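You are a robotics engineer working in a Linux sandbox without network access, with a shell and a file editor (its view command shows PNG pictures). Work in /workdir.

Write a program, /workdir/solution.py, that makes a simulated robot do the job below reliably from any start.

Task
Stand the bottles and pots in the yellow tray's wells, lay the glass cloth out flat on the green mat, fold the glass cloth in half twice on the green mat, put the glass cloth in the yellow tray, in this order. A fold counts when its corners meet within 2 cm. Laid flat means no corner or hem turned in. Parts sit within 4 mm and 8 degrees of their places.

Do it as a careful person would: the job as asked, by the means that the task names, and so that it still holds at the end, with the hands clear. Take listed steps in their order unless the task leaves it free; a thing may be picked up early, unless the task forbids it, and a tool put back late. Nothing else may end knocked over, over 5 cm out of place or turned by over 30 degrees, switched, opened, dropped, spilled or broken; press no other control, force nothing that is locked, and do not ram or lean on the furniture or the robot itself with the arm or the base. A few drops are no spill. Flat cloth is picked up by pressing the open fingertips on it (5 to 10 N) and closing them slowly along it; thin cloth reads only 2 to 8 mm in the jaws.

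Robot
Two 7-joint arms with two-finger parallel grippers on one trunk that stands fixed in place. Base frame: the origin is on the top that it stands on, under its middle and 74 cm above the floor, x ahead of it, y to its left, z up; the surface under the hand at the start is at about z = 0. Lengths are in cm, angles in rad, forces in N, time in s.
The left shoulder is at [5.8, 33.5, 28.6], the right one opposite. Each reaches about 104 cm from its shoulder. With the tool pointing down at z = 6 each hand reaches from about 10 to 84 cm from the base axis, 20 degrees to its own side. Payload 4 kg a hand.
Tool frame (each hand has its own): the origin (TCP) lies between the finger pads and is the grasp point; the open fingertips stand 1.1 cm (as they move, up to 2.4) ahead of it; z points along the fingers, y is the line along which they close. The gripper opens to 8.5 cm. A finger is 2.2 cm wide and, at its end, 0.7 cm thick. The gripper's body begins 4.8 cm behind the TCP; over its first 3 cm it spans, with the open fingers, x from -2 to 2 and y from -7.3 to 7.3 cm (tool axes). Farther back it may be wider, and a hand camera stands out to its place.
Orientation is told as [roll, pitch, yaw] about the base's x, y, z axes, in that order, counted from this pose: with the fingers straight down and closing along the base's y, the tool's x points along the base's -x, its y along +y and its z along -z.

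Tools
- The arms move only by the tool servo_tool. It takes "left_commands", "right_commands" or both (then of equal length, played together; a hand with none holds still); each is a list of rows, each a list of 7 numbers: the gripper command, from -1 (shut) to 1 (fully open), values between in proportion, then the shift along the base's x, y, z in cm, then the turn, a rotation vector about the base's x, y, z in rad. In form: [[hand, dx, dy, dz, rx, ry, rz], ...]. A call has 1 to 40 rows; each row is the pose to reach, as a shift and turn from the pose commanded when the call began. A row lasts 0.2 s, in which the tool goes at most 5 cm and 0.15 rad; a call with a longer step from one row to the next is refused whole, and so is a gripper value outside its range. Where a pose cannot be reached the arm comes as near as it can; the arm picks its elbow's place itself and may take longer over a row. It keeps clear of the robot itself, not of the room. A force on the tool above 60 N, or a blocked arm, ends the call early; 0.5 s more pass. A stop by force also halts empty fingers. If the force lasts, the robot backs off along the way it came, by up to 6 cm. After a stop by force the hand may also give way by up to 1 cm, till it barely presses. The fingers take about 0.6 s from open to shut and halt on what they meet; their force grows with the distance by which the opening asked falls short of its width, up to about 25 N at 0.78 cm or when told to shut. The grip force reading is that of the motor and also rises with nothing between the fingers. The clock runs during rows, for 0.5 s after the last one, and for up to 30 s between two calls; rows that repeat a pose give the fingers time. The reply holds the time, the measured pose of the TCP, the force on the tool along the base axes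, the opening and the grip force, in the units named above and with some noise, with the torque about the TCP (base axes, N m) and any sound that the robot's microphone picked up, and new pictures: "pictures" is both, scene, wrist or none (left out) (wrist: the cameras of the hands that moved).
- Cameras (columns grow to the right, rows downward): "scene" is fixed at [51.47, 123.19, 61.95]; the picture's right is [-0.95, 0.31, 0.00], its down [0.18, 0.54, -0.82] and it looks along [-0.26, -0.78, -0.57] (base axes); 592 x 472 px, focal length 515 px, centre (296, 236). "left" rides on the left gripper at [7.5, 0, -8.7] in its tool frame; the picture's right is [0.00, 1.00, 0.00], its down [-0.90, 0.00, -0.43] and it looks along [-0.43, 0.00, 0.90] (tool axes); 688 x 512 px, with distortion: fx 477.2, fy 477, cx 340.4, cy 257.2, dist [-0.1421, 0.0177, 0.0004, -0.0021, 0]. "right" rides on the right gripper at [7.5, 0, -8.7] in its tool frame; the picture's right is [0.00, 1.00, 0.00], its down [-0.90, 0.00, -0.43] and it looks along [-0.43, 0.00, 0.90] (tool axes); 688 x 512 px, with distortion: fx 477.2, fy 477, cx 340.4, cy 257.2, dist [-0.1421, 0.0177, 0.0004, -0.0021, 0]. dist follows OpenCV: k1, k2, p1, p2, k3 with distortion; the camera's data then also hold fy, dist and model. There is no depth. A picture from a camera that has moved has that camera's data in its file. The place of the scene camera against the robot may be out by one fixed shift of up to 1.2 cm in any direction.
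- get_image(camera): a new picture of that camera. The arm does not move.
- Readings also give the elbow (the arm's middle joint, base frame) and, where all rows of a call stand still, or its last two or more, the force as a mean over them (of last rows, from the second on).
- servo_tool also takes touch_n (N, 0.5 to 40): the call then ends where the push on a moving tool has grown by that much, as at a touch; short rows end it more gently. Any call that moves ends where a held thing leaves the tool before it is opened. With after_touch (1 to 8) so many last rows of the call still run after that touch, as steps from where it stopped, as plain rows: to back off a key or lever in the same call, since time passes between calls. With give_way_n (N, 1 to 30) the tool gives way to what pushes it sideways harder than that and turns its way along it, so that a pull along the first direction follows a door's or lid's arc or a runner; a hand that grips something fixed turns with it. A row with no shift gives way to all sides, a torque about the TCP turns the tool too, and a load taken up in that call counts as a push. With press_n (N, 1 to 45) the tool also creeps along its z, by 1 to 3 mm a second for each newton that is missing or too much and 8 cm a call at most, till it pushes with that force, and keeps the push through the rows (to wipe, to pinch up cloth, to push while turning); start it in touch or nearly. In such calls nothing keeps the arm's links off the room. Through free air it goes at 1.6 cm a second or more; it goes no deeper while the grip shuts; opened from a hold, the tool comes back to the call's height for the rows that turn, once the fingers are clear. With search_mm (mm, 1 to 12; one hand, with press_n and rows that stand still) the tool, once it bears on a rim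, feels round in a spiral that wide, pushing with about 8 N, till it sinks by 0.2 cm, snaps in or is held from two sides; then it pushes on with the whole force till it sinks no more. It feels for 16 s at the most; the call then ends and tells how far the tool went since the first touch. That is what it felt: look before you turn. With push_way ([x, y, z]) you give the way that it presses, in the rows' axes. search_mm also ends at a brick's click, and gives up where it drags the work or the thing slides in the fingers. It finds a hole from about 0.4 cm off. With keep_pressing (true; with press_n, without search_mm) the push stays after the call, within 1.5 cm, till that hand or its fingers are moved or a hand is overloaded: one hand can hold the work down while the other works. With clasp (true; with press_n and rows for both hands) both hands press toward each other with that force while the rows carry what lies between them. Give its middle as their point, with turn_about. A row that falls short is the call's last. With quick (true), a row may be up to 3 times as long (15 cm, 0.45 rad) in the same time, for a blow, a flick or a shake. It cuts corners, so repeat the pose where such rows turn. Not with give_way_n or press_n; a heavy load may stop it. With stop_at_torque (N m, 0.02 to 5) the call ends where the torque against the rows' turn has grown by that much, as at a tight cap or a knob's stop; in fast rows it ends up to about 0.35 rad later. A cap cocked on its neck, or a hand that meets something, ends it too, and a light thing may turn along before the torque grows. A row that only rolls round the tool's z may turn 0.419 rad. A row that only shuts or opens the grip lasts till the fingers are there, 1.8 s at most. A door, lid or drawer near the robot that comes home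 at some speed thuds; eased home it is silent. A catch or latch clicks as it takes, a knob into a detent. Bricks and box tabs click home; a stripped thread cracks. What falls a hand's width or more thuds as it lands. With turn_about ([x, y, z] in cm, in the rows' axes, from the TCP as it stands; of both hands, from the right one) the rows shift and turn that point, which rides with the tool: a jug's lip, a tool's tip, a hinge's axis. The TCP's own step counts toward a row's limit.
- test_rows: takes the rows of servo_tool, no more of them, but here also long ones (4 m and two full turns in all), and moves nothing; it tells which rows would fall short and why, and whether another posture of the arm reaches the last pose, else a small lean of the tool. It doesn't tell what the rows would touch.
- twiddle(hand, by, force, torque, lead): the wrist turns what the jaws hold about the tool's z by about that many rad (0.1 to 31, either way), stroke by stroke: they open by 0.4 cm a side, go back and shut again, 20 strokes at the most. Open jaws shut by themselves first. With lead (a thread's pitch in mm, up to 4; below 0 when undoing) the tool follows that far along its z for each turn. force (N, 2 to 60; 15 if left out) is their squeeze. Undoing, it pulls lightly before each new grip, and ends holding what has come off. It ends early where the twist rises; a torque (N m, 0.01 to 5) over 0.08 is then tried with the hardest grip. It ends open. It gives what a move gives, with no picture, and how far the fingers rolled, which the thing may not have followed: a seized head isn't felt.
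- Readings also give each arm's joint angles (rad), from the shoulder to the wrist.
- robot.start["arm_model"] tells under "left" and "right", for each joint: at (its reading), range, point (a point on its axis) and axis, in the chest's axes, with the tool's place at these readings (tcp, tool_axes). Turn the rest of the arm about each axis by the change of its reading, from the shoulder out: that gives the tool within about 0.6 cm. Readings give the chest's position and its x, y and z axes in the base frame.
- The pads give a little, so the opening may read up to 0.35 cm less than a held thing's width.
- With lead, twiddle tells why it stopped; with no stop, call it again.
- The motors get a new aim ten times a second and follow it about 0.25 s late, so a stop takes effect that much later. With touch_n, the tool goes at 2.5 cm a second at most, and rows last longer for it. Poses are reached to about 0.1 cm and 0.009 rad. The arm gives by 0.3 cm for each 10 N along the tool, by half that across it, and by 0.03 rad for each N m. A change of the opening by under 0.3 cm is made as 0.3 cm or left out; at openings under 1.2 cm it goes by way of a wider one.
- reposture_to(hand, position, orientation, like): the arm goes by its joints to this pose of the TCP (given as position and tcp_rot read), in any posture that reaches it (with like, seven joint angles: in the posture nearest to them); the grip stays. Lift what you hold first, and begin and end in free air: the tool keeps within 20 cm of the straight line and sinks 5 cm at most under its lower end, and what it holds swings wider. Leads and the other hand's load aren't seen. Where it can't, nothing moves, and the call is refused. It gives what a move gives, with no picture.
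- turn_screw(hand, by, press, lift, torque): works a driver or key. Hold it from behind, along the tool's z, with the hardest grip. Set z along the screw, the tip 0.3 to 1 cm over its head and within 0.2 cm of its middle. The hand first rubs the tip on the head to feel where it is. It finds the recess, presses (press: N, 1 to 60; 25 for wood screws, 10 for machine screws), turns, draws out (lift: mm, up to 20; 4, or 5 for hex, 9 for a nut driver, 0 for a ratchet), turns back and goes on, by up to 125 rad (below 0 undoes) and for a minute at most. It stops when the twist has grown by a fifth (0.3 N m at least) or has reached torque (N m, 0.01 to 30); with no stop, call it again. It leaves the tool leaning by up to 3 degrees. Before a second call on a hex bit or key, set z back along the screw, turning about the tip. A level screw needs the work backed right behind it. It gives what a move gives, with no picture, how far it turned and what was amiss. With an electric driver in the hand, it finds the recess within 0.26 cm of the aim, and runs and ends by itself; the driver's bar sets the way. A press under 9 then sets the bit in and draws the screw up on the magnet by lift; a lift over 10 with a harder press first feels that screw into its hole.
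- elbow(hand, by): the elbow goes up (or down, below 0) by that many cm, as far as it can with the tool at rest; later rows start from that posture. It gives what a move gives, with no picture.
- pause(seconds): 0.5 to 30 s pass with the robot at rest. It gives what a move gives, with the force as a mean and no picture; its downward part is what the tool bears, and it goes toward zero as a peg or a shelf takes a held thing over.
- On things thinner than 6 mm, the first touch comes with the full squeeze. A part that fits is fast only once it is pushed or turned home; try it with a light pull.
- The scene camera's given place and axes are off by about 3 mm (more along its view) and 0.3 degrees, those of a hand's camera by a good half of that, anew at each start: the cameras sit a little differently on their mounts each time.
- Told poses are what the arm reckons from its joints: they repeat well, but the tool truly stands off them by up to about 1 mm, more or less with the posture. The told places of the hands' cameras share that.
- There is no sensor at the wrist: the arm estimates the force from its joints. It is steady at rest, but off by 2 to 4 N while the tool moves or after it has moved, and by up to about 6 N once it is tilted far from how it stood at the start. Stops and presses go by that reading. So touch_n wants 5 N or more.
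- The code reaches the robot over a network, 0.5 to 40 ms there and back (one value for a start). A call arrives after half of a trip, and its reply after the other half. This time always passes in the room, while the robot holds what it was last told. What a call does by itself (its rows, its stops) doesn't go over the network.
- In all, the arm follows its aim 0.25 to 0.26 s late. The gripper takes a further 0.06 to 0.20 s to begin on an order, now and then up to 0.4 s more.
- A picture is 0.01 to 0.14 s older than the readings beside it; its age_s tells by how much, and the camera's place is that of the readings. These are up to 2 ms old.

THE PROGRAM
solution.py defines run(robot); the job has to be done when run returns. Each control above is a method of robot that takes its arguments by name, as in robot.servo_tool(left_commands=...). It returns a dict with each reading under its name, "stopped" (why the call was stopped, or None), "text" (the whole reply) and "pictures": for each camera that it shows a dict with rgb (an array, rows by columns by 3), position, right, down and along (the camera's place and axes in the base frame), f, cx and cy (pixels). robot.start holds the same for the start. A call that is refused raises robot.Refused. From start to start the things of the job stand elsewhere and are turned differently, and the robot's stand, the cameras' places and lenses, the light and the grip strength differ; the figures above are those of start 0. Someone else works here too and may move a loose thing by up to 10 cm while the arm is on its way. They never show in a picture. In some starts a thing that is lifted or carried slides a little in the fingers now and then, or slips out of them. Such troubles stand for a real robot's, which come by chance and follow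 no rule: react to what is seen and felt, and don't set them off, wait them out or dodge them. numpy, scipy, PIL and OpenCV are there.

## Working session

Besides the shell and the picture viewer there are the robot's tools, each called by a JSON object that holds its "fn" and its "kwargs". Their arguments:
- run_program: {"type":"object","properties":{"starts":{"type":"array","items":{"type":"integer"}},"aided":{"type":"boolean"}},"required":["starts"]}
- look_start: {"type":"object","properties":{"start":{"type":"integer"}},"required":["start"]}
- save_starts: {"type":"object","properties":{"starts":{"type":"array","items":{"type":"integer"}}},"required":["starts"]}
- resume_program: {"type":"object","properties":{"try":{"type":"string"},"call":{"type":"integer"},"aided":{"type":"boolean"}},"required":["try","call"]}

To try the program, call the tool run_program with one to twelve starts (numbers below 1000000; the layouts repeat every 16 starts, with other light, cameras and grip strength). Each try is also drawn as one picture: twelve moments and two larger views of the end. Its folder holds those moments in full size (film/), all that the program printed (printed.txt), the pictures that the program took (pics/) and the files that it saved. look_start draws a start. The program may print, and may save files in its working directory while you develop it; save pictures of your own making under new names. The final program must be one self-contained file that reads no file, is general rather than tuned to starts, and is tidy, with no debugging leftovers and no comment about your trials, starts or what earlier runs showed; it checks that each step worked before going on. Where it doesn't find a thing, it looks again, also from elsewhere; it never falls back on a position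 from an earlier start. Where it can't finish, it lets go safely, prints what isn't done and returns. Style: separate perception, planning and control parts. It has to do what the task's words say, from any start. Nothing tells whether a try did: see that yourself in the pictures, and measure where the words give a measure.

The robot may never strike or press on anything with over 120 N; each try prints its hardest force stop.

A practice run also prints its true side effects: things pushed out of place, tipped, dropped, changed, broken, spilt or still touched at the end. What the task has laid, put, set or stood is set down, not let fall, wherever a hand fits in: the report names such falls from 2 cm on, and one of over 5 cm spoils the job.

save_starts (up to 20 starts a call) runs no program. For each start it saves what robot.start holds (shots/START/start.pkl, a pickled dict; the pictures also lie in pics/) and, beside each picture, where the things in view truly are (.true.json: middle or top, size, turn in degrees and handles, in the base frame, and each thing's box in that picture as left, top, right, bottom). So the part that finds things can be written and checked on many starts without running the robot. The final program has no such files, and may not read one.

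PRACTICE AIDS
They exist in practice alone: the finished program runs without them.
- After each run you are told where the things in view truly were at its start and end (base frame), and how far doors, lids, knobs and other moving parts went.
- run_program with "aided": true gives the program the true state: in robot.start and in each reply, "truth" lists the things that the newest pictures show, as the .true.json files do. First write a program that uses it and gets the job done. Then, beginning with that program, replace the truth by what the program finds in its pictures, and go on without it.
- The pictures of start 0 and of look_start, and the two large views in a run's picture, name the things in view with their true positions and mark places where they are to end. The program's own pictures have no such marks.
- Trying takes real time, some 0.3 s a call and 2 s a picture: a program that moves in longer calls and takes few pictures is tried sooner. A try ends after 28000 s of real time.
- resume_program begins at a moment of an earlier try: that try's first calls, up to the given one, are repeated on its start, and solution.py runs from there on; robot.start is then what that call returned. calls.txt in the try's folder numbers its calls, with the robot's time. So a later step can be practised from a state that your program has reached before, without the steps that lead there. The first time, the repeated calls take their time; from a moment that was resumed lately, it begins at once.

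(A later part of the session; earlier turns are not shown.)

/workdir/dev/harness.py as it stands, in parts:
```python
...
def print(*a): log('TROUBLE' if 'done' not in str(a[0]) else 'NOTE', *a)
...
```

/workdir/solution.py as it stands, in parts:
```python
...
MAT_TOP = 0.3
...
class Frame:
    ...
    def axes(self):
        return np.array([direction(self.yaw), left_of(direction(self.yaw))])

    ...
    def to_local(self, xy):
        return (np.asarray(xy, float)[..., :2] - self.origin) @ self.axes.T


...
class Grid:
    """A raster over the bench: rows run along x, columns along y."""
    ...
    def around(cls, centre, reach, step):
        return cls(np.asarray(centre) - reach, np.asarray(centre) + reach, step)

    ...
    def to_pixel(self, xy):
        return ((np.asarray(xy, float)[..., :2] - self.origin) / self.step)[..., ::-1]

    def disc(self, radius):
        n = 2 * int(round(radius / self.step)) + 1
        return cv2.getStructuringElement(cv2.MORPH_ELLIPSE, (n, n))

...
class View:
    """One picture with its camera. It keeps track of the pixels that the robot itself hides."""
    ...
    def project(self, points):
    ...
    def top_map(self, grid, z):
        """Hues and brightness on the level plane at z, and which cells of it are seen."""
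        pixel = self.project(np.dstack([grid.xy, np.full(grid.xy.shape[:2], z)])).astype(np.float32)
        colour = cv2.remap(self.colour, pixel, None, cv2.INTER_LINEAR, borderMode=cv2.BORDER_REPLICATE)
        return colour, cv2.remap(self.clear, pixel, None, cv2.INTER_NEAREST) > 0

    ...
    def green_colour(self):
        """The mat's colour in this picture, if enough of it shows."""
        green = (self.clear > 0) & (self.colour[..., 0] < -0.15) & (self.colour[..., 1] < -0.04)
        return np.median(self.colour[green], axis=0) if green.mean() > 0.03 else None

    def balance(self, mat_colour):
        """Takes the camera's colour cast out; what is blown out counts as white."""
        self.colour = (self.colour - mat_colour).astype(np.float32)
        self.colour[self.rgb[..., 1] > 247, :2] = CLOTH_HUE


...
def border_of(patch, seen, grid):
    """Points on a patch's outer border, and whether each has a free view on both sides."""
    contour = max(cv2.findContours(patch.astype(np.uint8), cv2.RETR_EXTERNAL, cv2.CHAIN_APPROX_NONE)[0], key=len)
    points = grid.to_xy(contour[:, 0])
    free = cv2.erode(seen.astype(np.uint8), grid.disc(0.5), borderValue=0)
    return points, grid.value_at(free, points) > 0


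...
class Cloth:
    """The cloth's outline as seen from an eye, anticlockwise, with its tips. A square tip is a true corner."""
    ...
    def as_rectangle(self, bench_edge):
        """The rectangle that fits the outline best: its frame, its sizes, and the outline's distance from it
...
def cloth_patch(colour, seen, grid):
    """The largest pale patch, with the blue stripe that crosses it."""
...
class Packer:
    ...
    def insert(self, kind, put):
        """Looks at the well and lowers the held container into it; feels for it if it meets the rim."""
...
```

```bash
cd /workdir; sed -n 140,215p src/40_planning.py; cat dev/fe.py | head -30; cat > /tmp/coll.py <<'E'
import sys, glob, json, pickle, os
sys.path.insert(0,'/workdir')
from solution import *
from multiprocessing import Pool
def load(f):
    d=json.load(open(f[:-3]+'json')); d['rgb']=cv2.imread(f)[...,::-1]
    return View(d)
def work(run):
    fs=sorted(glob.glob(run+'/pics/*_left.png'), key=lambda f:int(os.path.basename(f).split('_')[0]))[-14:]
    out=[]; mc=None
    views=[load(f) for f in fs]
    for f,v in zip(fs,views):
        g=v.green_colour()
        if g is not None: mc=g
        if mc is None: continue
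        v.balance(mc)
        c0=v.eye[:2]+v.axes[2,:2]*v.eye[2]/-v.axes[2,2]
        grid=Grid.around(c0,26,0.1)
        colour,seen=v.top_map(grid,0.4)
        seen&=(grid.xy[...,0]<47.3)&(grid.xy[...,0]>8)
        try:
            patch=cloth_patch(colour,seen,grid)
            if not 150<patch.sum()*.01<300: continue
            c=Cloth(*border_of(patch,seen,grid),v.eye); r=c.as_rectangle(47.5)
        except Exception as e: continue
        if np.abs(r.size-16).max()<1.5: out.append((f,mc,r,c.points,c.sure))
    return out
if __name__=='__main__':
    runs=[r for p in ('075','071','070','068') for r in sorted(glob.glob(f'runs/{p}_*'))]
    with Pool(2) as p: res=p.map(work,runs,1)
    pickle.dump(dict(zip(runs,res)),open('/tmp/pk.pkl','wb'))
    for r,x in zip(runs,res): print(r,[(os.path.basename(f)[:-9],tuple(np.round(s.frame.origin).astype(int))) and os.path.basename(f)[:-9] for f,_,s,_,_ in x])
E
time OMP_NUM_THREADS=1 python3 /tmp/coll.py; grep -h CSNAP runs/071_*/log.txt | cut -c1-200 | head -40
```

```text
        """Distance from the camera pole between the arms, and from the wall and the instruction
        board behind the mat."""
        pole = segment_distance(p, (0, 0, 8), (-13, 0, 75)) - 2.2
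        foot = np.maximum(segment_distance(p[..., :2], (-0.5, 0), (-10, 0)) - 5.8, p[..., 2] - 11)
        if self.mat is None:
            return np.minimum(pole, foot)
        local, z = self.mat.to_local(p), p[..., 2]
        ahead, aside = np.moveaxis(BOARD_PLACES[np.argmax(self.board_votes)].to_local(local), -1, 0)
        board = np.maximum.reduce([(ahead - 0.5) * np.sin(BOARD_SLOPE) + z * np.cos(BOARD_SLOPE),
                                   np.abs(aside) - BOARD_WIDTH / 2 - 1, z - BOARD_HEIGHT])
        return np.minimum.reduce([pole, foot, board, local[..., 0] + WALL_BEHIND_MAT])

    def on_bench(self, xy):
        free = self.fixed_distance(np.concatenate([xy, np.zeros_like(xy[..., :1])], -1)) > 0
        if self.tray is not None:
            free &= ~self.on_tray(xy)
        return free & (xy[..., 0] < self.bench_edge)

    def landing_ground(self, xy):
        """Where a container can come to lie that slips on its way to the tray."""
        return (self.on_bench(xy) | self.on_tray(xy)) & (self.mat.to_local(xy)[..., 1] > -47)

    def cloth_ground(self, xy):
        ahead, aside = np.moveaxis(self.mat.to_local(xy), -1, 0)
        return (xy[..., 0] < self.bench_edge - 0.3) & (ahead > -MAT_SIDE / 2) & (aside < 52) & (norm(xy) > 7)

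    def clearance(self, balls, skip=None):
        p, gaps = balls[:, :3], []
        if self.tray is not None:
            local = self.tray.to_local(p)
            gaps.append(np.maximum(box_distance(np.c_[local, p[:, 2]], np.r_[TRAY_SIZE / 2, TRAY_TOP - 0.6]),
                                   -box_distance(local - RECESS_AT, RECESS_SIDE / 2)))
        for kind, foot in self.standing.items():
            if kind is not skip:
                off = norm(p[:, :2] - foot[:2])
                for radius, top in ((kind.radius, kind.shoulder + 0.4), (kind.cap_radius, kind.height)):
                    gaps.append(box_distance(np.c_[off, p[:, 2] - foot[2]], (radius, top)))
        return float((np.minimum.reduce(gaps + [self.fixed_distance(p)]) - balls[:, 3]).min())

    def hand_clearance(self, pose, opening, skip=None):
        """The gap between a hand and the room, the arms' columns included."""
        balls = hand_balls(pose, opening)
        columns = [(segment_distance(balls[:, :3], at(arm.base), at(arm.base, arm.points[1, 2])) - balls[:, 3]).min() - 6.0
                   for arm in self.arms.values()]
        return min(self.clearance(balls, skip), *columns)

    def swing_is_clear(self, hand, start, end, other_arm):
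        """Whether the straight way between two postures keeps well off everything."""
        for joints in np.linspace(start, end, 3 + int(np.abs(end - start).max() / 0.15))[1:-1]:
            balls = self.arms[hand].balls(joints, OPEN)
            if self.clearance(balls) < 1.5 or (balls[:, 2] - balls[:, 3]).min() < 9 or gap_between(balls, other_arm) < 0:
                return False
        return True

    def postures_along(self, hand, poses, joints):
        """The joints at each pose in turn, or None where the arm cannot follow with its links clear."""
        arm, postures = self.arms[hand], []
        for pose in poses:
            joints = None if joints is None else arm.follow(pose, joints)
            if joints is None or abs(joints[2]) > 1.0 or self.clearance(arm.link_balls(joints)) < 2:
                return None
            postures.append(joints)
        return postures

    def can_follow(self, hand, poses):
        return self.postures_along(hand, poses, self.arms[hand].posture(poses[0])) is not None

    def arms_apart(self, postures, opening):
        return gap_between(*(self.arms[hand].balls(postures[hand], opening) for hand in HANDS))


def between(start, end, step=3.0, step_turn=0.25):
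    """Poses along the straight way from one pose to another, the first left out."""
    count = max(1, int(np.ceil(max(norm(end[0] - start[0]) / step, norm(turn_between(start[1], end[1])) / step_turn))))
    return [blend(start, end, share) for share in np.arange(1, count + 1) / count]

from sol import *
import pickle, time
np.set_printoptions(precision=2, suppress=True, linewidth=200)
def room_for(s=0, mat=(23.5,43)):
    st=pickle.load(open('../shots/%d/start.pkl'%s,'rb'))
    arms={h:Arm(st,h) for h in HANDS}
    r=Room(arms); r.mat=Frame(np.array(mat,float),0); r.bench_edge=mat[0]+24; r.tray=Frame(np.array(mat)+[5,34.5],0)
    return r
runs/075_start71 ['700', '708', '716']
runs/075_start72 ['523', '530', '538']
runs/075_start73 ['324', '332', '341']
runs/075_start74 ['671']
runs/075_start75 []
runs/075_start76 ['1000', '1008', '1016']
runs/075_start77 ['347', '356', '364']
runs/075_start78 ['533', '541', '550']
runs/075_start79 ['306', '314', '323']
runs/075_start80 ['619', '627', '636']
runs/075_start81 ['367', '375', '383']
runs/075_start82 ['439', '447', '455']
runs/071_start59 ['544', '553', '558', '564', '572', '593', '597']
runs/071_start60 ['412', '423', '438', '464']
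runs/071_start61 ['579', '584', '596', '610', '635']
runs/071_start62 ['470', '485', '500', '525']
runs/071_start63 ['675', '680', '693', '699', '707', '728', '732']
runs/071_start64 []
runs/071_start65 ['475', '483', '495', '504', '530']
runs/071_start66 ['500', '506', '519', '534', '555', '559']
runs/071_start67 ['1049', '1054', '1066', '1081', '1101', '1105']
runs/071_start68 ['482', '496', '503', '512', '537']
runs/071_start69 ['417', '444', '448', '456', '465', '491']
runs/071_start70 ['644', '655', '670']
runs/070_start44 ['675', '682', '691']
runs/070_start45 ['459', '467', '476']
runs/070_start46 ['306', '322']
runs/070_start47 ['286', '294', '303']
runs/070_start48 ['732', '739', '747']
runs/070_start49 []
runs/070_start50 []
runs/070_start51 ['495', '503', '511']
runs/070_start52 ['488', '496', '505']
runs/070_start53 ['1013', '1021', '1029']
runs/070_start56 []
runs/070_start58 []
runs/068_start32 []
runs/068_start33 ['499', '507', '516']
runs/068_start34 []
runs/068_start35 ['502', '510', '518']
runs/068_start36 ['439', '447', '455']
runs/068_start37 []
runs/068_start38 ['439', '447', '455']
runs/068_start39 ['366', '374', '382']
runs/068_start40 ['644', '650', '658']
runs/068_start41 ['500', '508', '516']
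runs/068_start42 []
runs/068_start43 []
[438 942/2763] CSNAP v76 strip1 out [43.18 23.4 ] [-0.71  0.71] gaps [ 0.3   1.08 30.61 30.91 31.6  31.9 ] z [0.4 0.4 0.4 0.8]
[443 948/2774] CSNAP v77 strip2 out [42.7  55.27] [-0.71 -0.71] gaps [ 0.3   1.08 30.61 30.91 31.6  31.9 ] z [0.4 0.4 0.4 0.8]
[500 1073/3030] CSNAP v84 packet out [18.29 44.03] [ 0.65 -0.76] gaps [0.14 0.42 0.45 0.81 1.1  1.17] z [0.8 0.4 0.4 0.4]
[505 1081/3037] CSNAP v85 packet top [18.29 44.03] [ 0.65 -0.76] gaps [0.14 0.42 0.45 0.81 1.1  1.17] z [0.8 0.4 0.4 0.4]
[538 1158/3222] CSNAP v91 tray out [25.62 69.08] [0.67 0.74] gaps [0.24 0.3  0.33 0.36 0.46 0.51] z [0.9 0.5 0.5 0.6]
[542 1163/3228] CSNAP v92 tray top [25.62 69.08] [0.67 0.74] gaps [0.24 0.3  0.33 0.36 0.46 0.51] z [0.9 0.5 0.5 0.6]
[310 618/1236] CSNAP v58 strip1 out [42.77 23.48] [-0.71  0.71] gaps [ 0.2  0.5 31.  31.  31.  31. ] z [0.4 0.6 0.9 0.4]
[315 626/1250] CSNAP v59 strip2 out [42.45 55.19] [-0.71 -0.71] gaps [ 0.2  0.5 31.  31.  31.  31. ] z [0.4 0.6 0.9 0.4]
[358 731/1624] CSNAP v64 packet out [18.12 45.03] [ 0.64 -0.77] gaps [0.14 0.51 1.   1.08 1.12 1.14] z [0.4 0.4 0.4 0.5]
[363 739/1640] CSNAP v65 packet top [18.12 45.03] [ 0.64 -0.77] gaps [0.14 0.51 1.   1.08 1.12 1.14] z [0.4 0.4 0.4 0.5]
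[408 850/2172] CSNAP v73 tray out [23.89 70.74] [0.74 0.68] gaps [0.22 0.41 0.45 0.63 0.66 0.81] z [0.5 0.5 0.5 0.7]
[412 855/2183] CSNAP v74 tray top [23.89 70.74] [0.74 0.68] gaps [0.22 0.41 0.45 0.63 0.66 0.81] z [0.5 0.5 0.5 0.7]
[475 992/2899] CSNAP v91 strip1 out [42.97 23.41] [-0.71  0.71] gaps [ 0.5   0.88 30.8  31.01 31.1  31.3 ] z [0.4 0.4 0.4 0.7]
[480 998/2906] CSNAP v92 strip2 out [42.99 55.12] [-0.71 -0.71] gaps [ 0.5   0.88 30.8  31.01 31.1  31.3 ] z [0.4 0.4 0.4 0.7]
[524 1102/3096] CSNAP v97 packet out [18.47 44.02] [ 0.65 -0.76] gaps [0.28 0.37 0.63 0.89 0.91 1.16] z [0.7 0.4 0.4 0.4]
[529 1110/3104] CSNAP v98 packet top [18.47 44.02] [ 0.65 -0.76] gaps [0.28 0.37 0.63 0.89 0.91 1.16] z [0.7 0.4 0.4 0.4]
[573 1220/3358] CSNAP v106 tray out [25.78 69.25] [0.66 0.75] gaps [0.22 0.46 0.51 0.92 0.98 1.14] z [0.9 0.5 0.5 0.5]
[577 1225/3364] CSNAP v107 tray top [25.78 69.25] [0.66 0.75] gaps [0.22 0.46 0.51 0.92 0.98 1.14] z [0.9 0.5 0.5 0.5]
[368 775/1784] CSNAP v70 strip1 out [42.76 23.22] [-0.71  0.71] gaps [ 0.17  0.47 31.1  31.2  31.4  31.5 ] z [0.5 0.4 0.5 0.7]
[373 782/1800] CSNAP v71 strip2 out [42.59 55.07] [-0.71 -0.71] gaps [ 0.17  0.47 31.1  31.2  31.4  31.5 ] z [0.5 0.4 0.5 0.7]
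[429 906/2412] CSNAP v78 packet out [17.53 43.76] [ 0.66 -0.75] gaps [0.17 1.01 1.03 1.12 1.71 1.86] z [1.3 0.4 0.5 0.4]
[435 915/2430] CSNAP v79 packet top [17.53 43.76] [ 0.66 -0.75] gaps [0.17 1.01 1.03 1.12 1.71 1.86] z [1.3 0.4 0.5 0.4]
[469 994/2820] CSNAP v85 tray out [24.07 69.94] [0.71 0.71] gaps [0.14 0.76 0.83 0.89 1.   1.08] z [1.3 0.5 0.5 0.5]
[473 999/2829] CSNAP v86 tray top [24.07 69.94] [0.71 0.71] gaps [0.14 0.76 0.83 0.89 1.   1.08] z [1.3 0.5 0.5 0.5]
[571 1166/3157] CSNAP v109 strip1 out [43.09 23.37] [-0.71  0.71] gaps [ 0.32  0.63 31.2  31.3  31.8  31.9 ] z [0.7 0.4 0.7 0.7]
[576 1172/3165] CSNAP v110 strip2 out [42.88 55.18] [-0.71 -0.71] gaps [ 0.32  0.63 31.2  31.3  31.8  31.9 ] z [0.7 0.4 0.7 0.7]
[619 1275/3405] CSNAP v115 packet out [18.23 44.05] [ 0.67 -0.75] gaps [0.24 0.63 0.67 0.71 0.71 0.85] z [0.5 0.4 0.5 0.5]
[624 1282/3416] CSNAP v116 packet top [18.23 44.05] [ 0.67 -0.75] gaps [0.24 0.63 0.67 0.71 0.71 0.85] z [0.5 0.4 0.5 0.5]
[670 1392/3648] CSNAP v124 tray out [24.5  70.26] [0.74 0.68] gaps [0.1  0.24 0.68 0.7  0.86 0.87] z [0.7 0.5 0.6 0.6]
[674 1397/3653] CSNAP v125 tray top [24.5  70.26] [0.74 0.68] gaps [0.1  0.24 0.68 0.7  0.86 0.87] z [0.7 0.5 0.6 0.6]
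[355 793/1963] CSNAP v62 strip1 out [42.81 20.79] [-0.71  0.71] gaps [ 0.41  0.73 30.9  31.1  31.5  31.7 ] z [0.6 0.5 0.4 0.4]
[360 800/1980] CSNAP v63 strip2 out [42.67 52.58] [-0.71 -0.71] gaps [ 0.41  0.73 30.9  31.1  31.5  31.7 ] z [0.6 0.5 0.4 0.4]
[431 969/2685] CSNAP v71 packet out [17.92 41.51] [ 0.66 -0.75] gaps [0.32 0.37 0.71 0.81 0.84 0.99] z [0.6 1.1 1.1 0.4]
[437 977/2703] CSNAP v72 packet top [17.92 41.51] [ 0.66 -0.75] gaps [0.32 0.37 0.71 0.81 0.84 0.99] z [0.6 1.1 1.1 0.4]
[471 1056/2964] CSNAP v78 tray out [23.96 65.1 ] [0.72 0.69] gaps [0.3  0.41 0.51 0.59 0.71 0.88] z [0.7 1.1 1.  0.5]
[476 1063/2970] CSNAP v79 tray top [23.96 65.1 ] [0.72 0.69] gaps [0.3  0.41 0.51 0.59 0.71 0.88] z [0.7 1.1 1.  0.5]
[398 871/2632] CSNAP v68 strip1 out [43.36 23.34] [-0.71  0.71] gaps [ 0.22  0.82 30.8  30.9  31.4  31.5 ] z [0.4 0.4 0.4 0.8]
[403 877/2645] CSNAP v69 strip2 out [43.25 55.14] [-0.71 -0.71] gaps [ 0.22  0.82 30.8  30.9  31.4  31.5 ] z [0.4 0.4 0.4 0.8]
[447 984/2944] CSNAP v74 packet out [18.43 43.55] [ 0.66 -0.75] gaps [0.1  0.1  0.14 0.4  0.41 0.51] z [0.4 0.4 0.5 0.5]
[453 992/2955] CSNAP v75 packet top [18.43 43.55] [ 0.66 -0.75] gaps [0.1  0.1  0.14 0.4  0.41 0.51] z [0.4 0.4 0.5 0.5]
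real	0m40.979s
user	1m11.424s
sys	0m8.306s
```

```bash
cd /workdir; cat > /tmp/pk2.py <<'E'
import sys, glob, json, pickle, os
sys.path.insert(0,'/workdir'); sys.path.insert(0,'/tmp')
from solution import *
from coll import load
D=pickle.load(open('/tmp/pk.pkl','rb'))
tiles=[]
for run,xs in D.items():
    xs=[x for x in xs]
    if not xs: continue
    f,mc,r,pts,sure=xs[0]
    v=load(f); v.balance(mc)
    g=Grid.around(r.frame.origin,9.5,0.1)
    px=v.project(np.dstack([g.xy,np.full(g.xy.shape[:2],0.6)])).astype(np.float32)
    im=cv2.remap(v.rgb,px,None,cv2.INTER_CUBIC)[...,::-1].astype(float)
    m=np.median(im[40:-40,40:-40]); im=np.clip((im/m-0.45)/0.65*255,0,255).astype(np.uint8).copy()
    cv2.putText(im,run[-2:]+' %d z%d'%(m,v.eye[2]),(3,12),0,0.45,(0,255,255),1); tiles.append(im[:190,:190])
while len(tiles)%8: tiles.append(np.zeros_like(tiles[0]))
cv2.imwrite('/tmp/m3.png',np.vstack([np.hstack(tiles[i:i+8]) for i in range(0,len(tiles),8)]))
E
python3 /tmp/pk2.py; for r in runs/068_* runs/070_* runs/071_*; do echo -n "$r: "; grep -h -o "gaps \[[^]]*\]" $r/log.txt | tail -1; echo; done 2>/dev/null | grep gaps | cut -c1-80; tail -5 runs/070_start44/log.txt | cut -c1-250
```

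```text
runs/068_start33: gaps [0.14 0.22 0.22 0.35 0.46 0.46]
runs/068_start34: gaps [30.92 30.95 31.   31.02 42.94 44.63]
runs/068_start35: gaps [0.14 0.32 0.42 0.68 0.82 0.95]
runs/068_start36: gaps [0.22 0.3  0.33 0.47 0.51 0.64]
runs/068_start37: gaps [28.6  28.7  30.5  30.94 39.4  44.35]
runs/068_start38: gaps [0.33 0.62 0.75 2.13 2.4  2.47]
runs/068_start39: gaps [0.24 0.49 0.51 0.7  0.73 0.81]
runs/068_start40: gaps [0.32 0.51 0.62 0.65 0.91 0.95]
runs/068_start41: gaps [0.1  0.17 0.24 0.37 0.44 0.49]
runs/068_start42: gaps [30.5  30.61 30.91 31.11 43.14 43.91]
runs/068_start43: gaps [30.12 30.33 31.   31.1  42.58 44.06]
runs/070_start44: gaps [0.32 0.41 0.57 0.57 0.64 0.66]
runs/070_start45: gaps [0.3  0.41 0.57 0.73 0.99 1.  ]
runs/070_start46: gaps [0.14 0.17 0.3  0.37 0.5  0.59]
runs/070_start47: gaps [0.3  0.35 0.37 0.5  0.71 0.75]
runs/070_start48: gaps [0.77 0.78 0.81 0.88 0.91 1.14]
runs/070_start49: gaps [30.41 30.84 31.1  31.4  43.22 44.27]
runs/070_start50: gaps [29.86 30.21 31.02 31.11 41.83 44.53]
runs/070_start51: gaps [0.24 0.3  0.44 0.52 0.67 0.85]
runs/070_start52: gaps [0.14 1.26 1.36 2.3  2.38 2.53]
runs/070_start53: gaps [0.1  0.24 0.3  2.06 2.14 2.18]
runs/070_start58: gaps [0.17 0.41 0.51 0.72 0.84 0.9 ]
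runs/071_start59: gaps [0.24 0.3  0.33 0.36 0.46 0.51]
runs/071_start60: gaps [0.22 0.41 0.45 0.63 0.66 0.81]
runs/071_start61: gaps [0.22 0.46 0.51 0.92 0.98 1.14]
runs/071_start62: gaps [0.14 0.76 0.83 0.89 1.   1.08]
runs/071_start63: gaps [0.1  0.24 0.68 0.7  0.86 0.87]
runs/071_start65: gaps [0.3  0.41 0.51 0.59 0.71 0.88]
runs/071_start66: gaps [0.17 0.22 0.24 0.3  0.37 0.51]
runs/071_start67: gaps [0.37 0.5  0.62 0.71 0.78 0.87]
runs/071_start68: gaps [0.22 0.3  0.36 0.37 0.63 0.7 ]
runs/071_start69: gaps [0.14 0.54 1.1  1.14 1.14 1.16]
runs/071_start70: gaps [0.14 0.55 0.66 0.97 1.22 1.36]
[646 1339/1885] folds_seen () -> 2 gaps [0.32 0.41 0.57 0.57 0.64 0.66] z [1.1 0.5 0.5 0.6]
[648 1342/1891] find_tray () -> F([28.5  77.62] 0.000) 
[650 1344/1894] find_tray () -> F([28.53 77.6 ] 0.000) 
[652 1349/1898] check_wells () -> None (4, [([17.7, 69.6, 4.5], 0), ([17.7, 74.6, 3.7], 0), ([17.6, 79.1, 2.5], 0), ([17.7, 84.9, 2.8], 0)])
[652 1349/1898] NOTE done
```

View /tmp/m3.png

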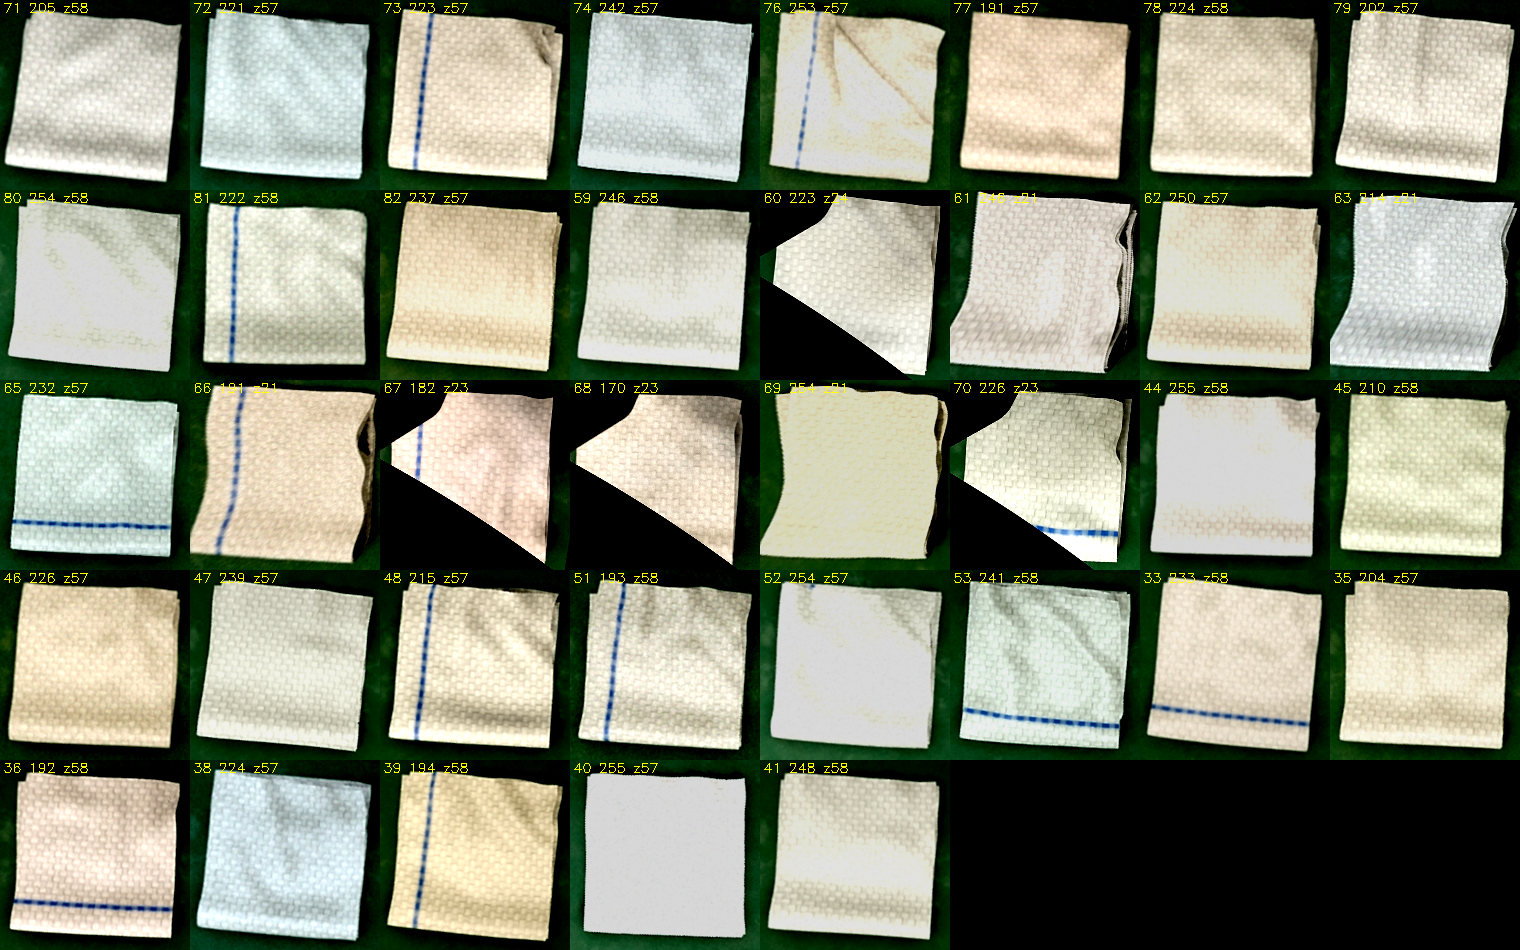

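```bash
cd /workdir; cat > /tmp/pk3.py <<'E'
import sys, glob, json, pickle, os
sys.path.insert(0,'/workdir'); sys.path.insert(0,'/tmp')
from solution import *
from coll import load
D=pickle.load(open('/tmp/pk.pkl','rb'))
tiles=[]
order=['38','52','53','73','76','48','51','72','81','39','80','71','44','45','79','36']
def tile(v,c,name,half=9.5,step=0.05):
    g=Grid.around(c,half,step)
    px=v.project(np.dstack([g.xy,np.full(g.xy.shape[:2],0.6)])).astype(np.float32)
    im=cv2.remap(v.rgb,px,None,cv2.INTER_CUBIC)[...,::-1].astype(float)
    m=np.median(im[140:-140,140:-140]); im=np.clip((im/m-0.45)/0.65*255,0,255).astype(np.uint8).copy()
    cv2.putText(im,name+' %d z%d'%(m,v.eye[2]),(3,14),0,0.55,(0,0,255),2); return im[:380,:380]
for o in order:
    run=[r for r in D if r.endswith(o)][0]; xs=D[run]
    f,mc,r,pts,sure=xs[1]
    v=load(f); tiles.append(tile(v,r.frame.origin,o))
cv2.imwrite('/tmp/m3.png',np.vstack([np.hstack(tiles[i:i+4]) for i in range(0,len(tiles),4)]))
E
python3 /tmp/pk3.py; grep -n "def plan_second_fold" -B48 -A40 src/50_cloth_planning.py; for s in 068_start38 070_start52 070_start53; do grep "folds_seen" runs/$s/log.txt | tail -6 | cut -c1-150; done
```

```text
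426-            poses = [pose_over(step[:3], hand_axes(hold.yaw + step[3], lean), grip.opening, MAT_TOP) for step in steps]
427-            tested = [raised(pose, -0.7) for pose in poses[::3]] + [backed(poses[-1], 5)]
428-            if room.can_follow(hand, tested) and all(room.hand_clearance(pose, grip.opening) > 0.2 for pose in tested):
429-                return {hand: Part(grip, hold, poses)}
430-    return None
431-
432-
433-# A hand's way with cloth that it takes by its faces, one finger under the part that stands over
434-# the bench's edge: the poses with open jaws before, with shut jaws, and with the jaws ajar after,
435-# how far ajar, and the posture from which the arm can go through them all.
436-Reach = namedtuple('Reach', 'approach carry retreat ajar posture', defaults=[None])
437-
438-
439-def pose_under(spot, axes, opening):
440-    """The tool's pose with the tip of its lower finger at the spot."""
441-    return spot - fingertip_reach(opening) * axes[:, 2] + opening / 2 * np.sign(axes[2, 1]) * axes[:, 1], axes
442-
443-
444-def first_workable(room, hand, reaches):
445-    for reach in reaches:
446-        backward = through(reach.approach + reach.carry + reach.retreat)[::-1]
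447-        postures = room.postures_along(hand, backward, room.arms[hand].posture(backward[0]))
448-        if postures and all(room.hand_clearance(pose, opening) > 0
449-                            for poses, opening in ((reach.carry, 1.0), (reach.retreat, reach.ajar)) for pose in poses):
450-            return reach._replace(posture=postures[-1])
451-    return None
452-
453-
454-def page_turn(room, shape, side, slope, camera, ajar=1.6):
455-    """A hand takes the strip's front corner on that side, and turns it over onto the back corner."""
456-    frame, (length, width) = shape.frame, shape.size
457-    outward, aside = side * frame.axes[1], side * (width / 2 - 2.8)
458-    half = (room.bench_edge + 1.7 - frame.to_base((0, aside))[0]) / frame.axes[0, 0]
459-
460-    def place(share):
461-        angle = np.pi * share
462-        axes = reaching_axes(heading(-outward) - side * (0.05 + 0.15 * np.cos(angle)), slope, camera) @ turn(UP, side * angle)
463-        local = half * np.cos(angle) - 0.15 * share, aside
464-        return at(frame.to_base(local), 0.35 * length * abs(np.sin(angle)) ** (1 + share / 2) + 0.5 + 0.8 * share), axes
465-
466-    (start, first), (end, last) = place(0), place(1)
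467-    under = pose_under(start - at(0.4 * frame.axes[0], 4.9), first, JAW_GAP)
468-    approach = [at_safe_height(shifted(under, 6 * outward)), shifted(under, 6 * outward), under, pose_under(start, first, JAW_GAP)]
469-    carry = [pose_under(*place(share), 0.0) for share in np.linspace(0, 1, 15)]
470-    retreat = [pose_under(end + at(way * outward, z), last, ajar) for way, z in ((0, 0.1), (1, 0.3), (4.5, 0.5), (7, 6))]
471-    return Reach(approach, carry, retreat, ajar)
472-
473-
474:def plan_second_fold(room, shape):
475-    """Both hands take the strip's end from its two sides, and turn it over like a page.
476-    The hand at the crease comes first."""
477-    reaches = {hand: first_workable(room, hand, (page_turn(room, shape, side, *way) for way in product((0.6, 0.7, 0.8), (-1, 1))))
478-               for hand, side in (('right', -1), ('left', 1))}
479-    return reaches if all(reaches.values()) else None
480-
481-
482-def drag_to_tray(room, shape, camera, slope, ajar=4.0):
483-    """The hand takes the packet's front edge, turns the packet toward the tray and draws it in over the
484-    rim. It keeps low all the way, for the layers of a hanging packet would slip."""
485-    centre, yaw = shape.frame.origin, shape.frame.yaw
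486-    held = (room.bench_edge + 0.8 - centre[0]) / np.cos(yaw)
487-    recess = room.tray.to_base(RECESS_AT)
488-    way = room.tray.axes[1] * np.sign(room.tray.axes[1] @ (recess - centre))
489-    rim, end = recess - (RECESS_SIDE / 2 + 0.5) * way, recess + (held - 0.8) * way
490-    swing = heading(rim - 11 * way - centre)
491-    keys = [(centre + held * direction(yaw), 0.6, yaw, 0.8)] \
492-        + [(centre + held * direction(angle), 2.5, angle, 0.9) for angle in np.linspace(yaw, swing, 7)] \
493-        + [(rim - 11 * way, 2.8, (swing + heading(way)) / 2, 1.0), (rim - 4 * way, 5.0, heading(way), 1.1),
494-           (rim + 4 * way, 5.2, heading(way), slope - 0.1), (end - 3 * way, 3.7, heading(way), slope), (end, 1.3, heading(way), slope)]
495-    carry = [pose_under(at(xy, z), reaching_axes(angle + np.pi, steep, camera), 0.0) for xy, z, angle, steep in keys]
496-    under = pose_under(at(keys[0][0], -3.0), carry[0][1], JAW_GAP)
497-    outside = shifted(under, 4.5 * direction(yaw))
498-    approach = [(at(under[0], SAFE_HEIGHT), reaching_axes(yaw + np.pi, 1.3, camera)), raised(outside, 5), outside, under,
499-                raised(under, 3.6)]
500-    retreat = [pose_under(at(end + on * way, z), carry[-1][1], ajar) for on, z in ((0.5, 1.3), (2.2, 2.6), (3.5, 5), (4, 9))]
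501-    return Reach(approach, carry, retreat, ajar)
502-
503-
504-def plan_stow(room, shape):
505-    reach = first_workable(room, 'left', (drag_to_tray(room, shape, camera, slope) for slope, camera in product((1.2, 1.3, 1.4, 1.5), (1, -1))))
506-    return reach and {'left': reach}
507-
508-
[344 712/1158] folds_seen () -> 1 gaps [ 0.58  0.85 30.41 30.71 31.   31.3 ] z [0.4 1.  0.4 0.4]
[356 735/1199] folds_seen () -> 1 gaps [ 0.85  1.   29.5  30.04 30.36 30.91] z [-1.7  1.   0.4 -2.1]
[369 756/1219] folds_seen () -> 1 gaps [ 0.83  0.85 29.62 30.17 30.29 30.85] z [-1.1  1.   0.4 -1.5]
[389 820/1319] folds_seen () -> 2 gaps [0.14 0.73 0.78 1.32 1.36 1.96] z [1.  1.  0.4 2. ]
[405 850/1357] folds_seen () -> 2 gaps [0.17 0.73 0.76 1.34 1.41 2.01] z [1.1 1.  0.4 2. ]
[418 894/1450] folds_seen () -> 2 gaps [0.33 0.62 0.75 2.13 2.4  2.47] z [1.2 1.1 0.5 1.8]
[367 808/1286] folds_seen () -> 0 gaps [31.1  31.4  31.61 31.61 44.13 44.76] z [0.7 0.4 0.4 0.4]
[404 890/1393] folds_seen () -> 1 gaps [ 0.71  0.73 30.4  31.11 31.11 31.81] z [0.4 0.6 0.9 0.8]
[416 914/1425] folds_seen () -> 1 gaps [ 0.46  0.63 30.56 30.95 31.15 31.55] z [ 0.4  0.6 -0.7 -0.6]
[437 976/1510] folds_seen () -> 2 gaps [0.51 0.9  0.94 1.05 1.34 1.7 ] z [0.4 0.5 1.1 1.2]
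[453 1006/1551] folds_seen () -> 2 gaps [0.51 0.9  0.94 1.12 1.33 1.72] z [0.4 0.5 1.1 1.2]
[466 1052/1628] folds_seen () -> 2 gaps [0.14 1.26 1.36 2.3  2.38 2.53] z [0.5 0.6 0.9 0.9]
[872 1986/2994] folds_seen () -> 0 gaps [30.63 30.89 31.14 31.15 43.28 44.26] z [0.4 1.2 0.5 0.4]
[912 2077/3110] folds_seen () -> 1 gaps [ 0.57  0.62 30.4  30.9  31.01 31.5 ] z [0.9 0.4 0.6 0.8]
[924 2100/3145] folds_seen () -> 1 gaps [ 0.62  1.73 29.33 29.93 30.63 31.23] z [ 0.9 -2.1 -1.1  0.8]
[946 2169/3236] folds_seen () -> 2 gaps [0.36 0.44 0.51 2.36 2.41 2.49] z [0.8 2.8 0.8 0.7]
[962 2205/3277] folds_seen () -> 2 gaps [0.44 0.45 0.52 1.87 1.95 2.  ] z [0.8 2.4 0.8 0.7]
[976 2251/3360] folds_seen () -> 2 gaps [0.1  0.24 0.3  2.06 2.14 2.18] z [0.9 2.2 1.  0.9]
```

View /tmp/m3.png

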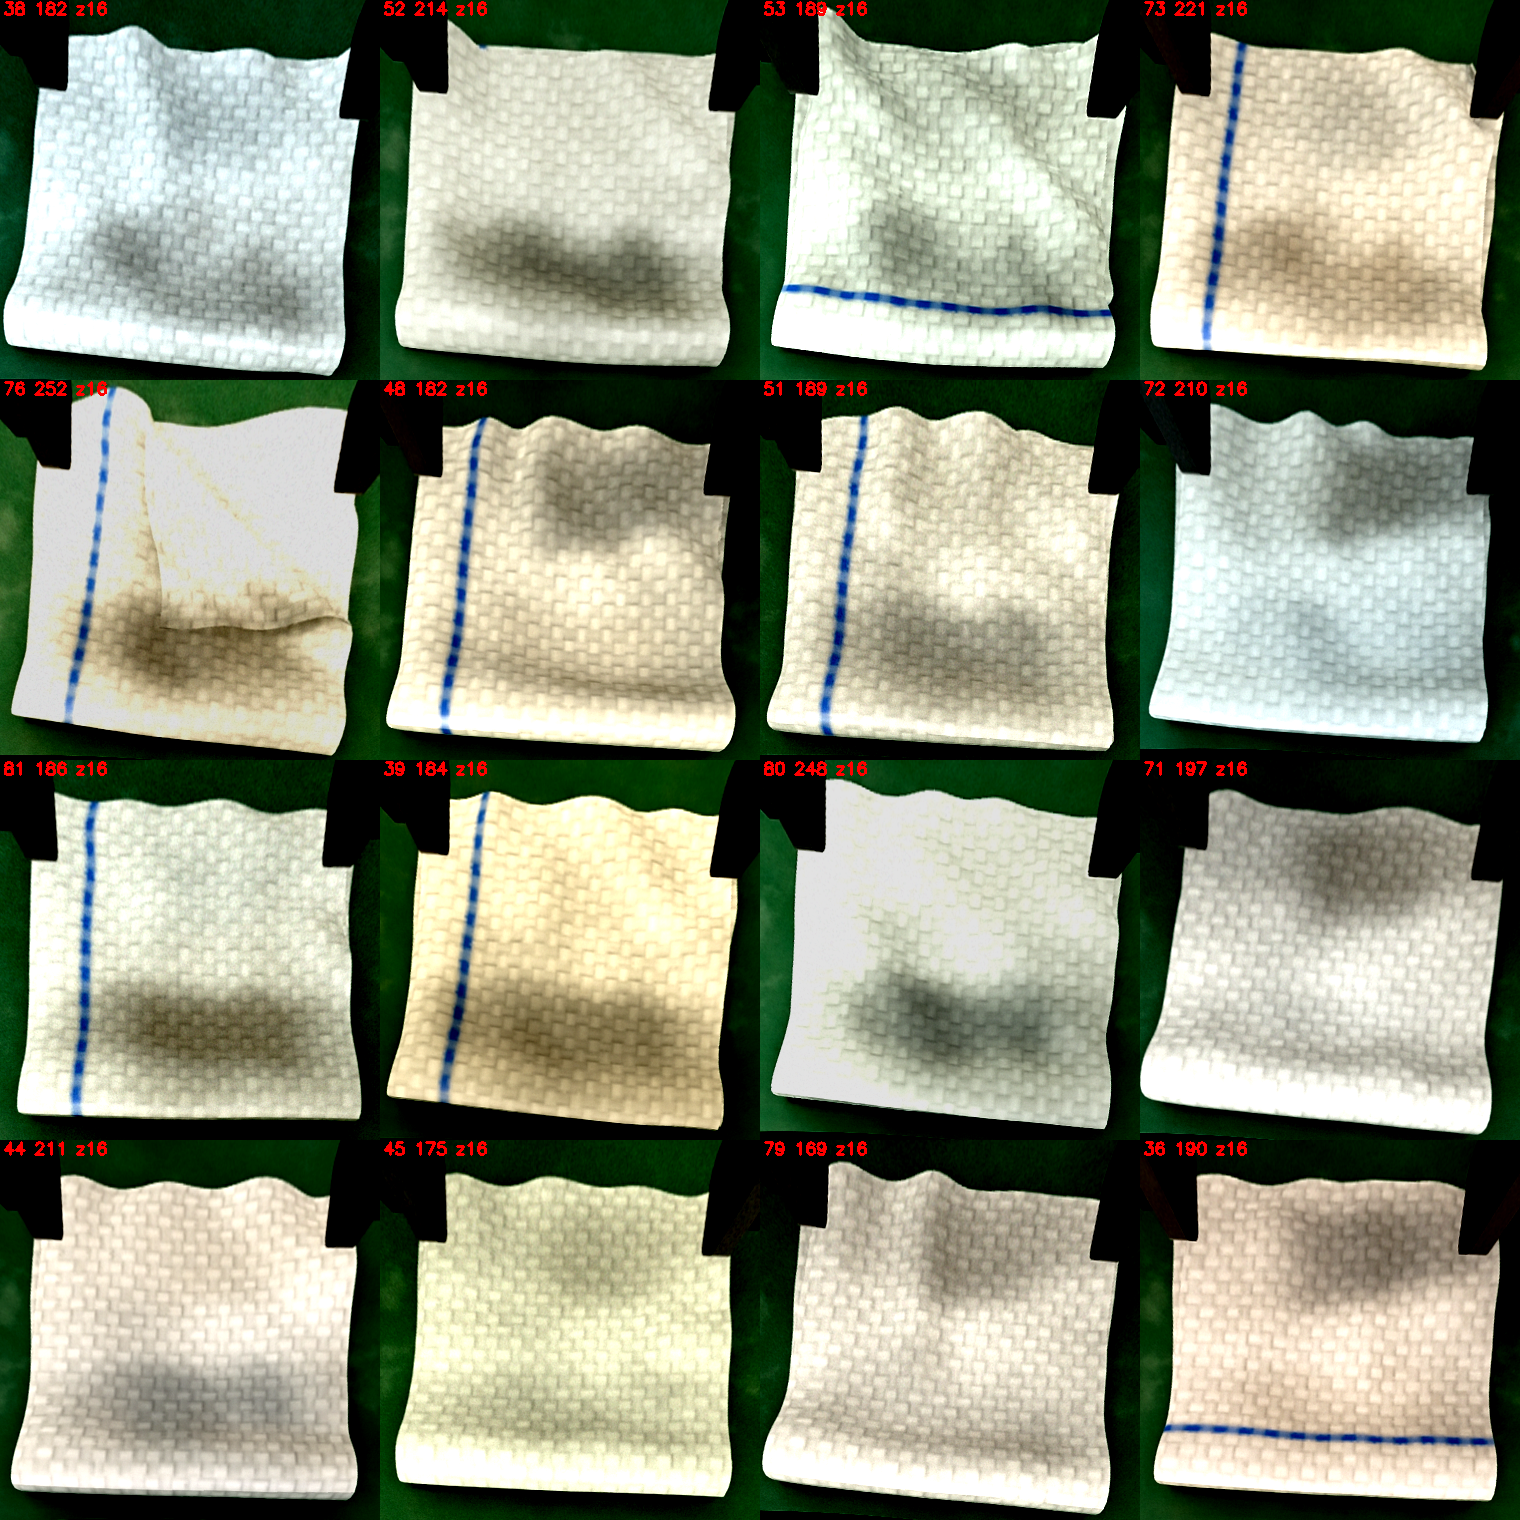

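```bash
cd /workdir; cat > /tmp/coll2.py <<'E'
import sys, glob, json, pickle, os
sys.path.insert(0,'/workdir'); sys.path.insert(0,'/tmp')
from solution import *
from coll import load
from multiprocessing import Pool
def work(run):
    fs=sorted(glob.glob(run+'/pics/*_left.png'), key=lambda f:int(os.path.basename(f).split('_')[0]))[-26:]
    out=[]; mc=None
    for f in fs:
        if json.load(open(f[:-3]+'json'))['position'][2]<50: continue
        v=load(f)
        g=v.green_colour()
        if g is not None: mc=g
        if mc is None: continue
        v.balance(mc)
        c0=v.eye[:2]+v.axes[2,:2]*v.eye[2]/-v.axes[2,2]
        grid=Grid.around(c0+[6,0],22,0.1)
        colour,seen=v.top_map(grid,0.4)
        edge=42.5 if int(run.split('start')[1])%16==10 else 47.5
        seen&=(grid.xy[...,0]<edge-0.3)&(grid.xy[...,0]>8)
        try:
            patch=cloth_patch(colour,seen,grid)
            if not 150<patch.sum()*.01<300: continue
            c=Cloth(*border_of(patch,seen,grid),v.eye); r=c.as_rectangle(edge)
        except Exception as e: continue
        if np.abs(r.size-16).max()<1.5 and r.frame.origin[1]<55: out.append((f,mc,r,c.points,c.sure))
    return out
if __name__=='__main__':
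    runs=[r for p in ('075','071','070','068','063') for r in sorted(glob.glob(f'runs/{p}_*'))]
    with Pool(2) as p: res=p.map(work,runs,1)
    pickle.dump(dict(zip(runs,res)),open('/tmp/pk2.pkl','wb'))
E
OMP_NUM_THREADS=1 python3 /tmp/coll2.py; cat > /tmp/sc.py <<'E'
import sys, glob, json, pickle, os, re
sys.path.insert(0,'/workdir'); sys.path.insert(0,'/tmp')
from solution import *
from coll import load
D=pickle.load(open('/tmp/pk2.pkl','rb'))
def crease(view,shape,pts):
    grid=Grid.around(shape.frame.origin,10,0.1)
    colour,seen=view.top_map(grid,MAT_TOP+0.1)
    shade=colour[...,2]+np.clip(colour[...,1]-np.median(colour[60:-60,60:-60,1]),0,None)*0
    inside=cv2.fillPoly(np.zeros(seen.shape,np.uint8),[np.round(grid.to_pixel(pts)).astype(np.int32)],1)
    stripe=cv2.dilate(((colour[...,1]-colour[...,0]>np.median((colour[...,1]-colour[...,0])[inside>0])+0.15)&(cv2.erode(inside,grid.disc(0.4))>0)).astype(np.uint8),grid.disc(0.6))
    ok=(cv2.erode(inside,grid.disc(0.9))>0)&(stripe==0)
    shade=cv2.GaussianBlur(shade.astype(np.float32),(0,0),2.0)
    dark=cv2.morphologyEx(shade,cv2.MORPH_BLACKHAT,grid.disc(0.9))
    ok&=shape.frame.to_local(grid.xy)[...,0]<3
    vals=np.sort(dark[ok])[::-1]
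    return vals[[20,100,400]],dark*ok,np.median(view.top_map(grid,0.4)[0][...,2][ok])
rows=[];tiles=[]
for run,xs in D.items():
    if not xs: continue
    try:
        l=[x for x in open(run+'/log.txt') if 'folds_seen () -> 2' in x]; lab=[max(map(float,re.search(r'gaps \[([^]]*)\]',x).group(1).split())) for x in l]
    except Exception: lab=[]
    res=[]
    for f,mc,r,pts,sure in xs:
        v=load(f); v.balance(mc); s,im,m=crease(v,r,pts); res.append(np.round(s*100).astype(int).tolist()+[int(np.exp(m+mc[2])-4)])
    rows.append((max(x[1] for x in res),run[5:],lab,res))
for r in sorted(rows,reverse=True): print(*r)
E
python3 /tmp/sc.py
```

```text
14 075_start73 [] [[23, 14, 3, 224], [19, 11, 3, 240]]
10 063_start14 [0.99, 0.94, 0.86] [[11, 10, 8, 233], [10, 9, 6, 236]]
9 075_start76 [] [[10, 8, 6, 253], [11, 9, 7, 253]]
9 070_start53 [1.32, 1.32, 2.49, 2.0, 2.18] [[10, 9, 8, 246], [10, 9, 8, 239]]
8 068_start39 [0.99, 0.92, 0.81] [[8, 7, 5, 198], [8, 8, 6, 208]]
7 070_start52 [1.7, 1.72, 2.53] [[5, 4, 3, 254], [8, 7, 5, 234]]
7 070_start51 [1.26, 1.21, 0.85] [[9, 7, 5, 195], [8, 7, 4, 215]]
7 070_start48 [1.32, 1.39, 1.14] [[8, 7, 5, 222], [6, 5, 5, 235]]
6 071_start61 [1.16, 1.16, 1.07, 1.14] [[7, 6, 5, 212], [6, 6, 4, 228], [6, 5, 4, 222]]
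6 071_start60 [1.14, 1.14, 1.05, 0.81] [[6, 6, 4, 196], [5, 4, 4, 203], [7, 6, 5, 202]]
6 068_start38 [1.96, 2.01, 2.47] [[6, 6, 4, 229], [7, 6, 4, 230]]
6 063_start19 [2.5, 2.44, 2.22] [[6, 6, 4, 214], [7, 6, 4, 204]]
5 075_start82 [] [[4, 3, 2, 238], [5, 5, 3, 239]]
5 075_start81 [] [[5, 4, 3, 230], [6, 5, 4, 212]]
5 075_start79 [] [[7, 5, 4, 204], [6, 4, 3, 221]]
5 075_start72 [] [[6, 4, 3, 225], [6, 5, 4, 206]]
5 068_start36 [0.79, 0.75, 0.64] [[6, 5, 4, 193], [6, 5, 4, 191]]
5 063_start28 [1.12, 1.14] [[5, 4, 4, 233], [6, 5, 4, 209]]
5 063_start27 [1.63, 1.58, 1.56] [[5, 5, 4, 242], [6, 5, 4, 224]]
5 063_start17 [1.22, 1.24, 0.97] [[6, 5, 4, 202], [5, 5, 4, 225]]
4 075_start80 [] [[5, 4, 3, 254], [5, 4, 3, 254]]
4 075_start77 [] [[4, 4, 3, 191], [3, 3, 2, 202]]
4 075_start74 [] [[4, 3, 3, 243], [5, 4, 3, 218]]
4 075_start71 [] [[4, 4, 3, 207], [4, 3, 3, 216]]
4 071_start70 [1.79, 1.79, 1.8, 1.36] [[4, 3, 3, 248], [4, 4, 3, 213], [4, 3, 2, 236]]
4 071_start69 [1.55, 1.25, 1.35, 1.16] [[5, 4, 3, 253], [4, 4, 3, 227], [5, 4, 3, 238]]
4 071_start68 [1.33, 1.34, 1.34, 0.7] [[4, 4, 3, 211], [4, 3, 2, 201], [4, 3, 2, 180]]
4 071_start67 [1.21, 1.16, 1.18, 0.87] [[4, 4, 2, 196], [5, 4, 3, 192], [4, 3, 2, 227]]
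4 071_start65 [0.99, 1.0, 0.88] [[3, 3, 2, 240], [4, 4, 3, 234]]
4 071_start63 [0.85, 0.85, 0.92, 0.87] [[4, 4, 3, 222], [4, 4, 3, 231], [3, 3, 2, 244]]
4 070_start47 [0.51, 0.55, 0.75] [[5, 4, 3, 242], [4, 3, 2, 253]]
4 070_start46 [1.05, 0.97, 0.59] [[4, 4, 3, 229], [5, 4, 3, 231]]
4 070_start45 [1.27, 1.07, 1.0] [[4, 4, 3, 214], [4, 3, 2, 209]]
4 070_start44 [1.5, 1.24, 0.66] [[4, 3, 1, 254], [5, 4, 2, 234]]
3 075_start78 [] [[4, 3, 2, 223], [3, 3, 2, 252]]
3 071_start66 [0.51, 0.51, 0.52, 0.51] [[4, 3, 3, 202], [4, 3, 3, 205], [3, 3, 2, 208]]
3 071_start59 [1.17, 0.9, 0.51] [[3, 3, 2, 248], [3, 2, 1, 254]]
3 068_start35 [1.08, 1.02, 0.95] [[3, 3, 2, 205], [3, 2, 2, 237]]
3 068_start33 [0.54, 0.5, 0.46] [[4, 3, 2, 236], [4, 3, 2, 212]]
3 063_start31 [0.95, 0.77, 0.55] [[3, 2, 1, 253], [3, 3, 2, 246]]
3 063_start24 [0.98, 1.03, 0.91] [[4, 2, 2, 249], [4, 3, 2, 243]]
2 071_start62 [1.86, 1.56, 1.08] [[3, 2, 2, 252], [0, 0, 0, 254]]
2 068_start41 [0.77, 0.64, 0.49] [[3, 2, 2, 251], [3, 2, 2, 254]]
1 068_start40 [1.18, 1.03, 0.95] [[1, 1, 0, 254], [1, 1, 1, 254]]
```

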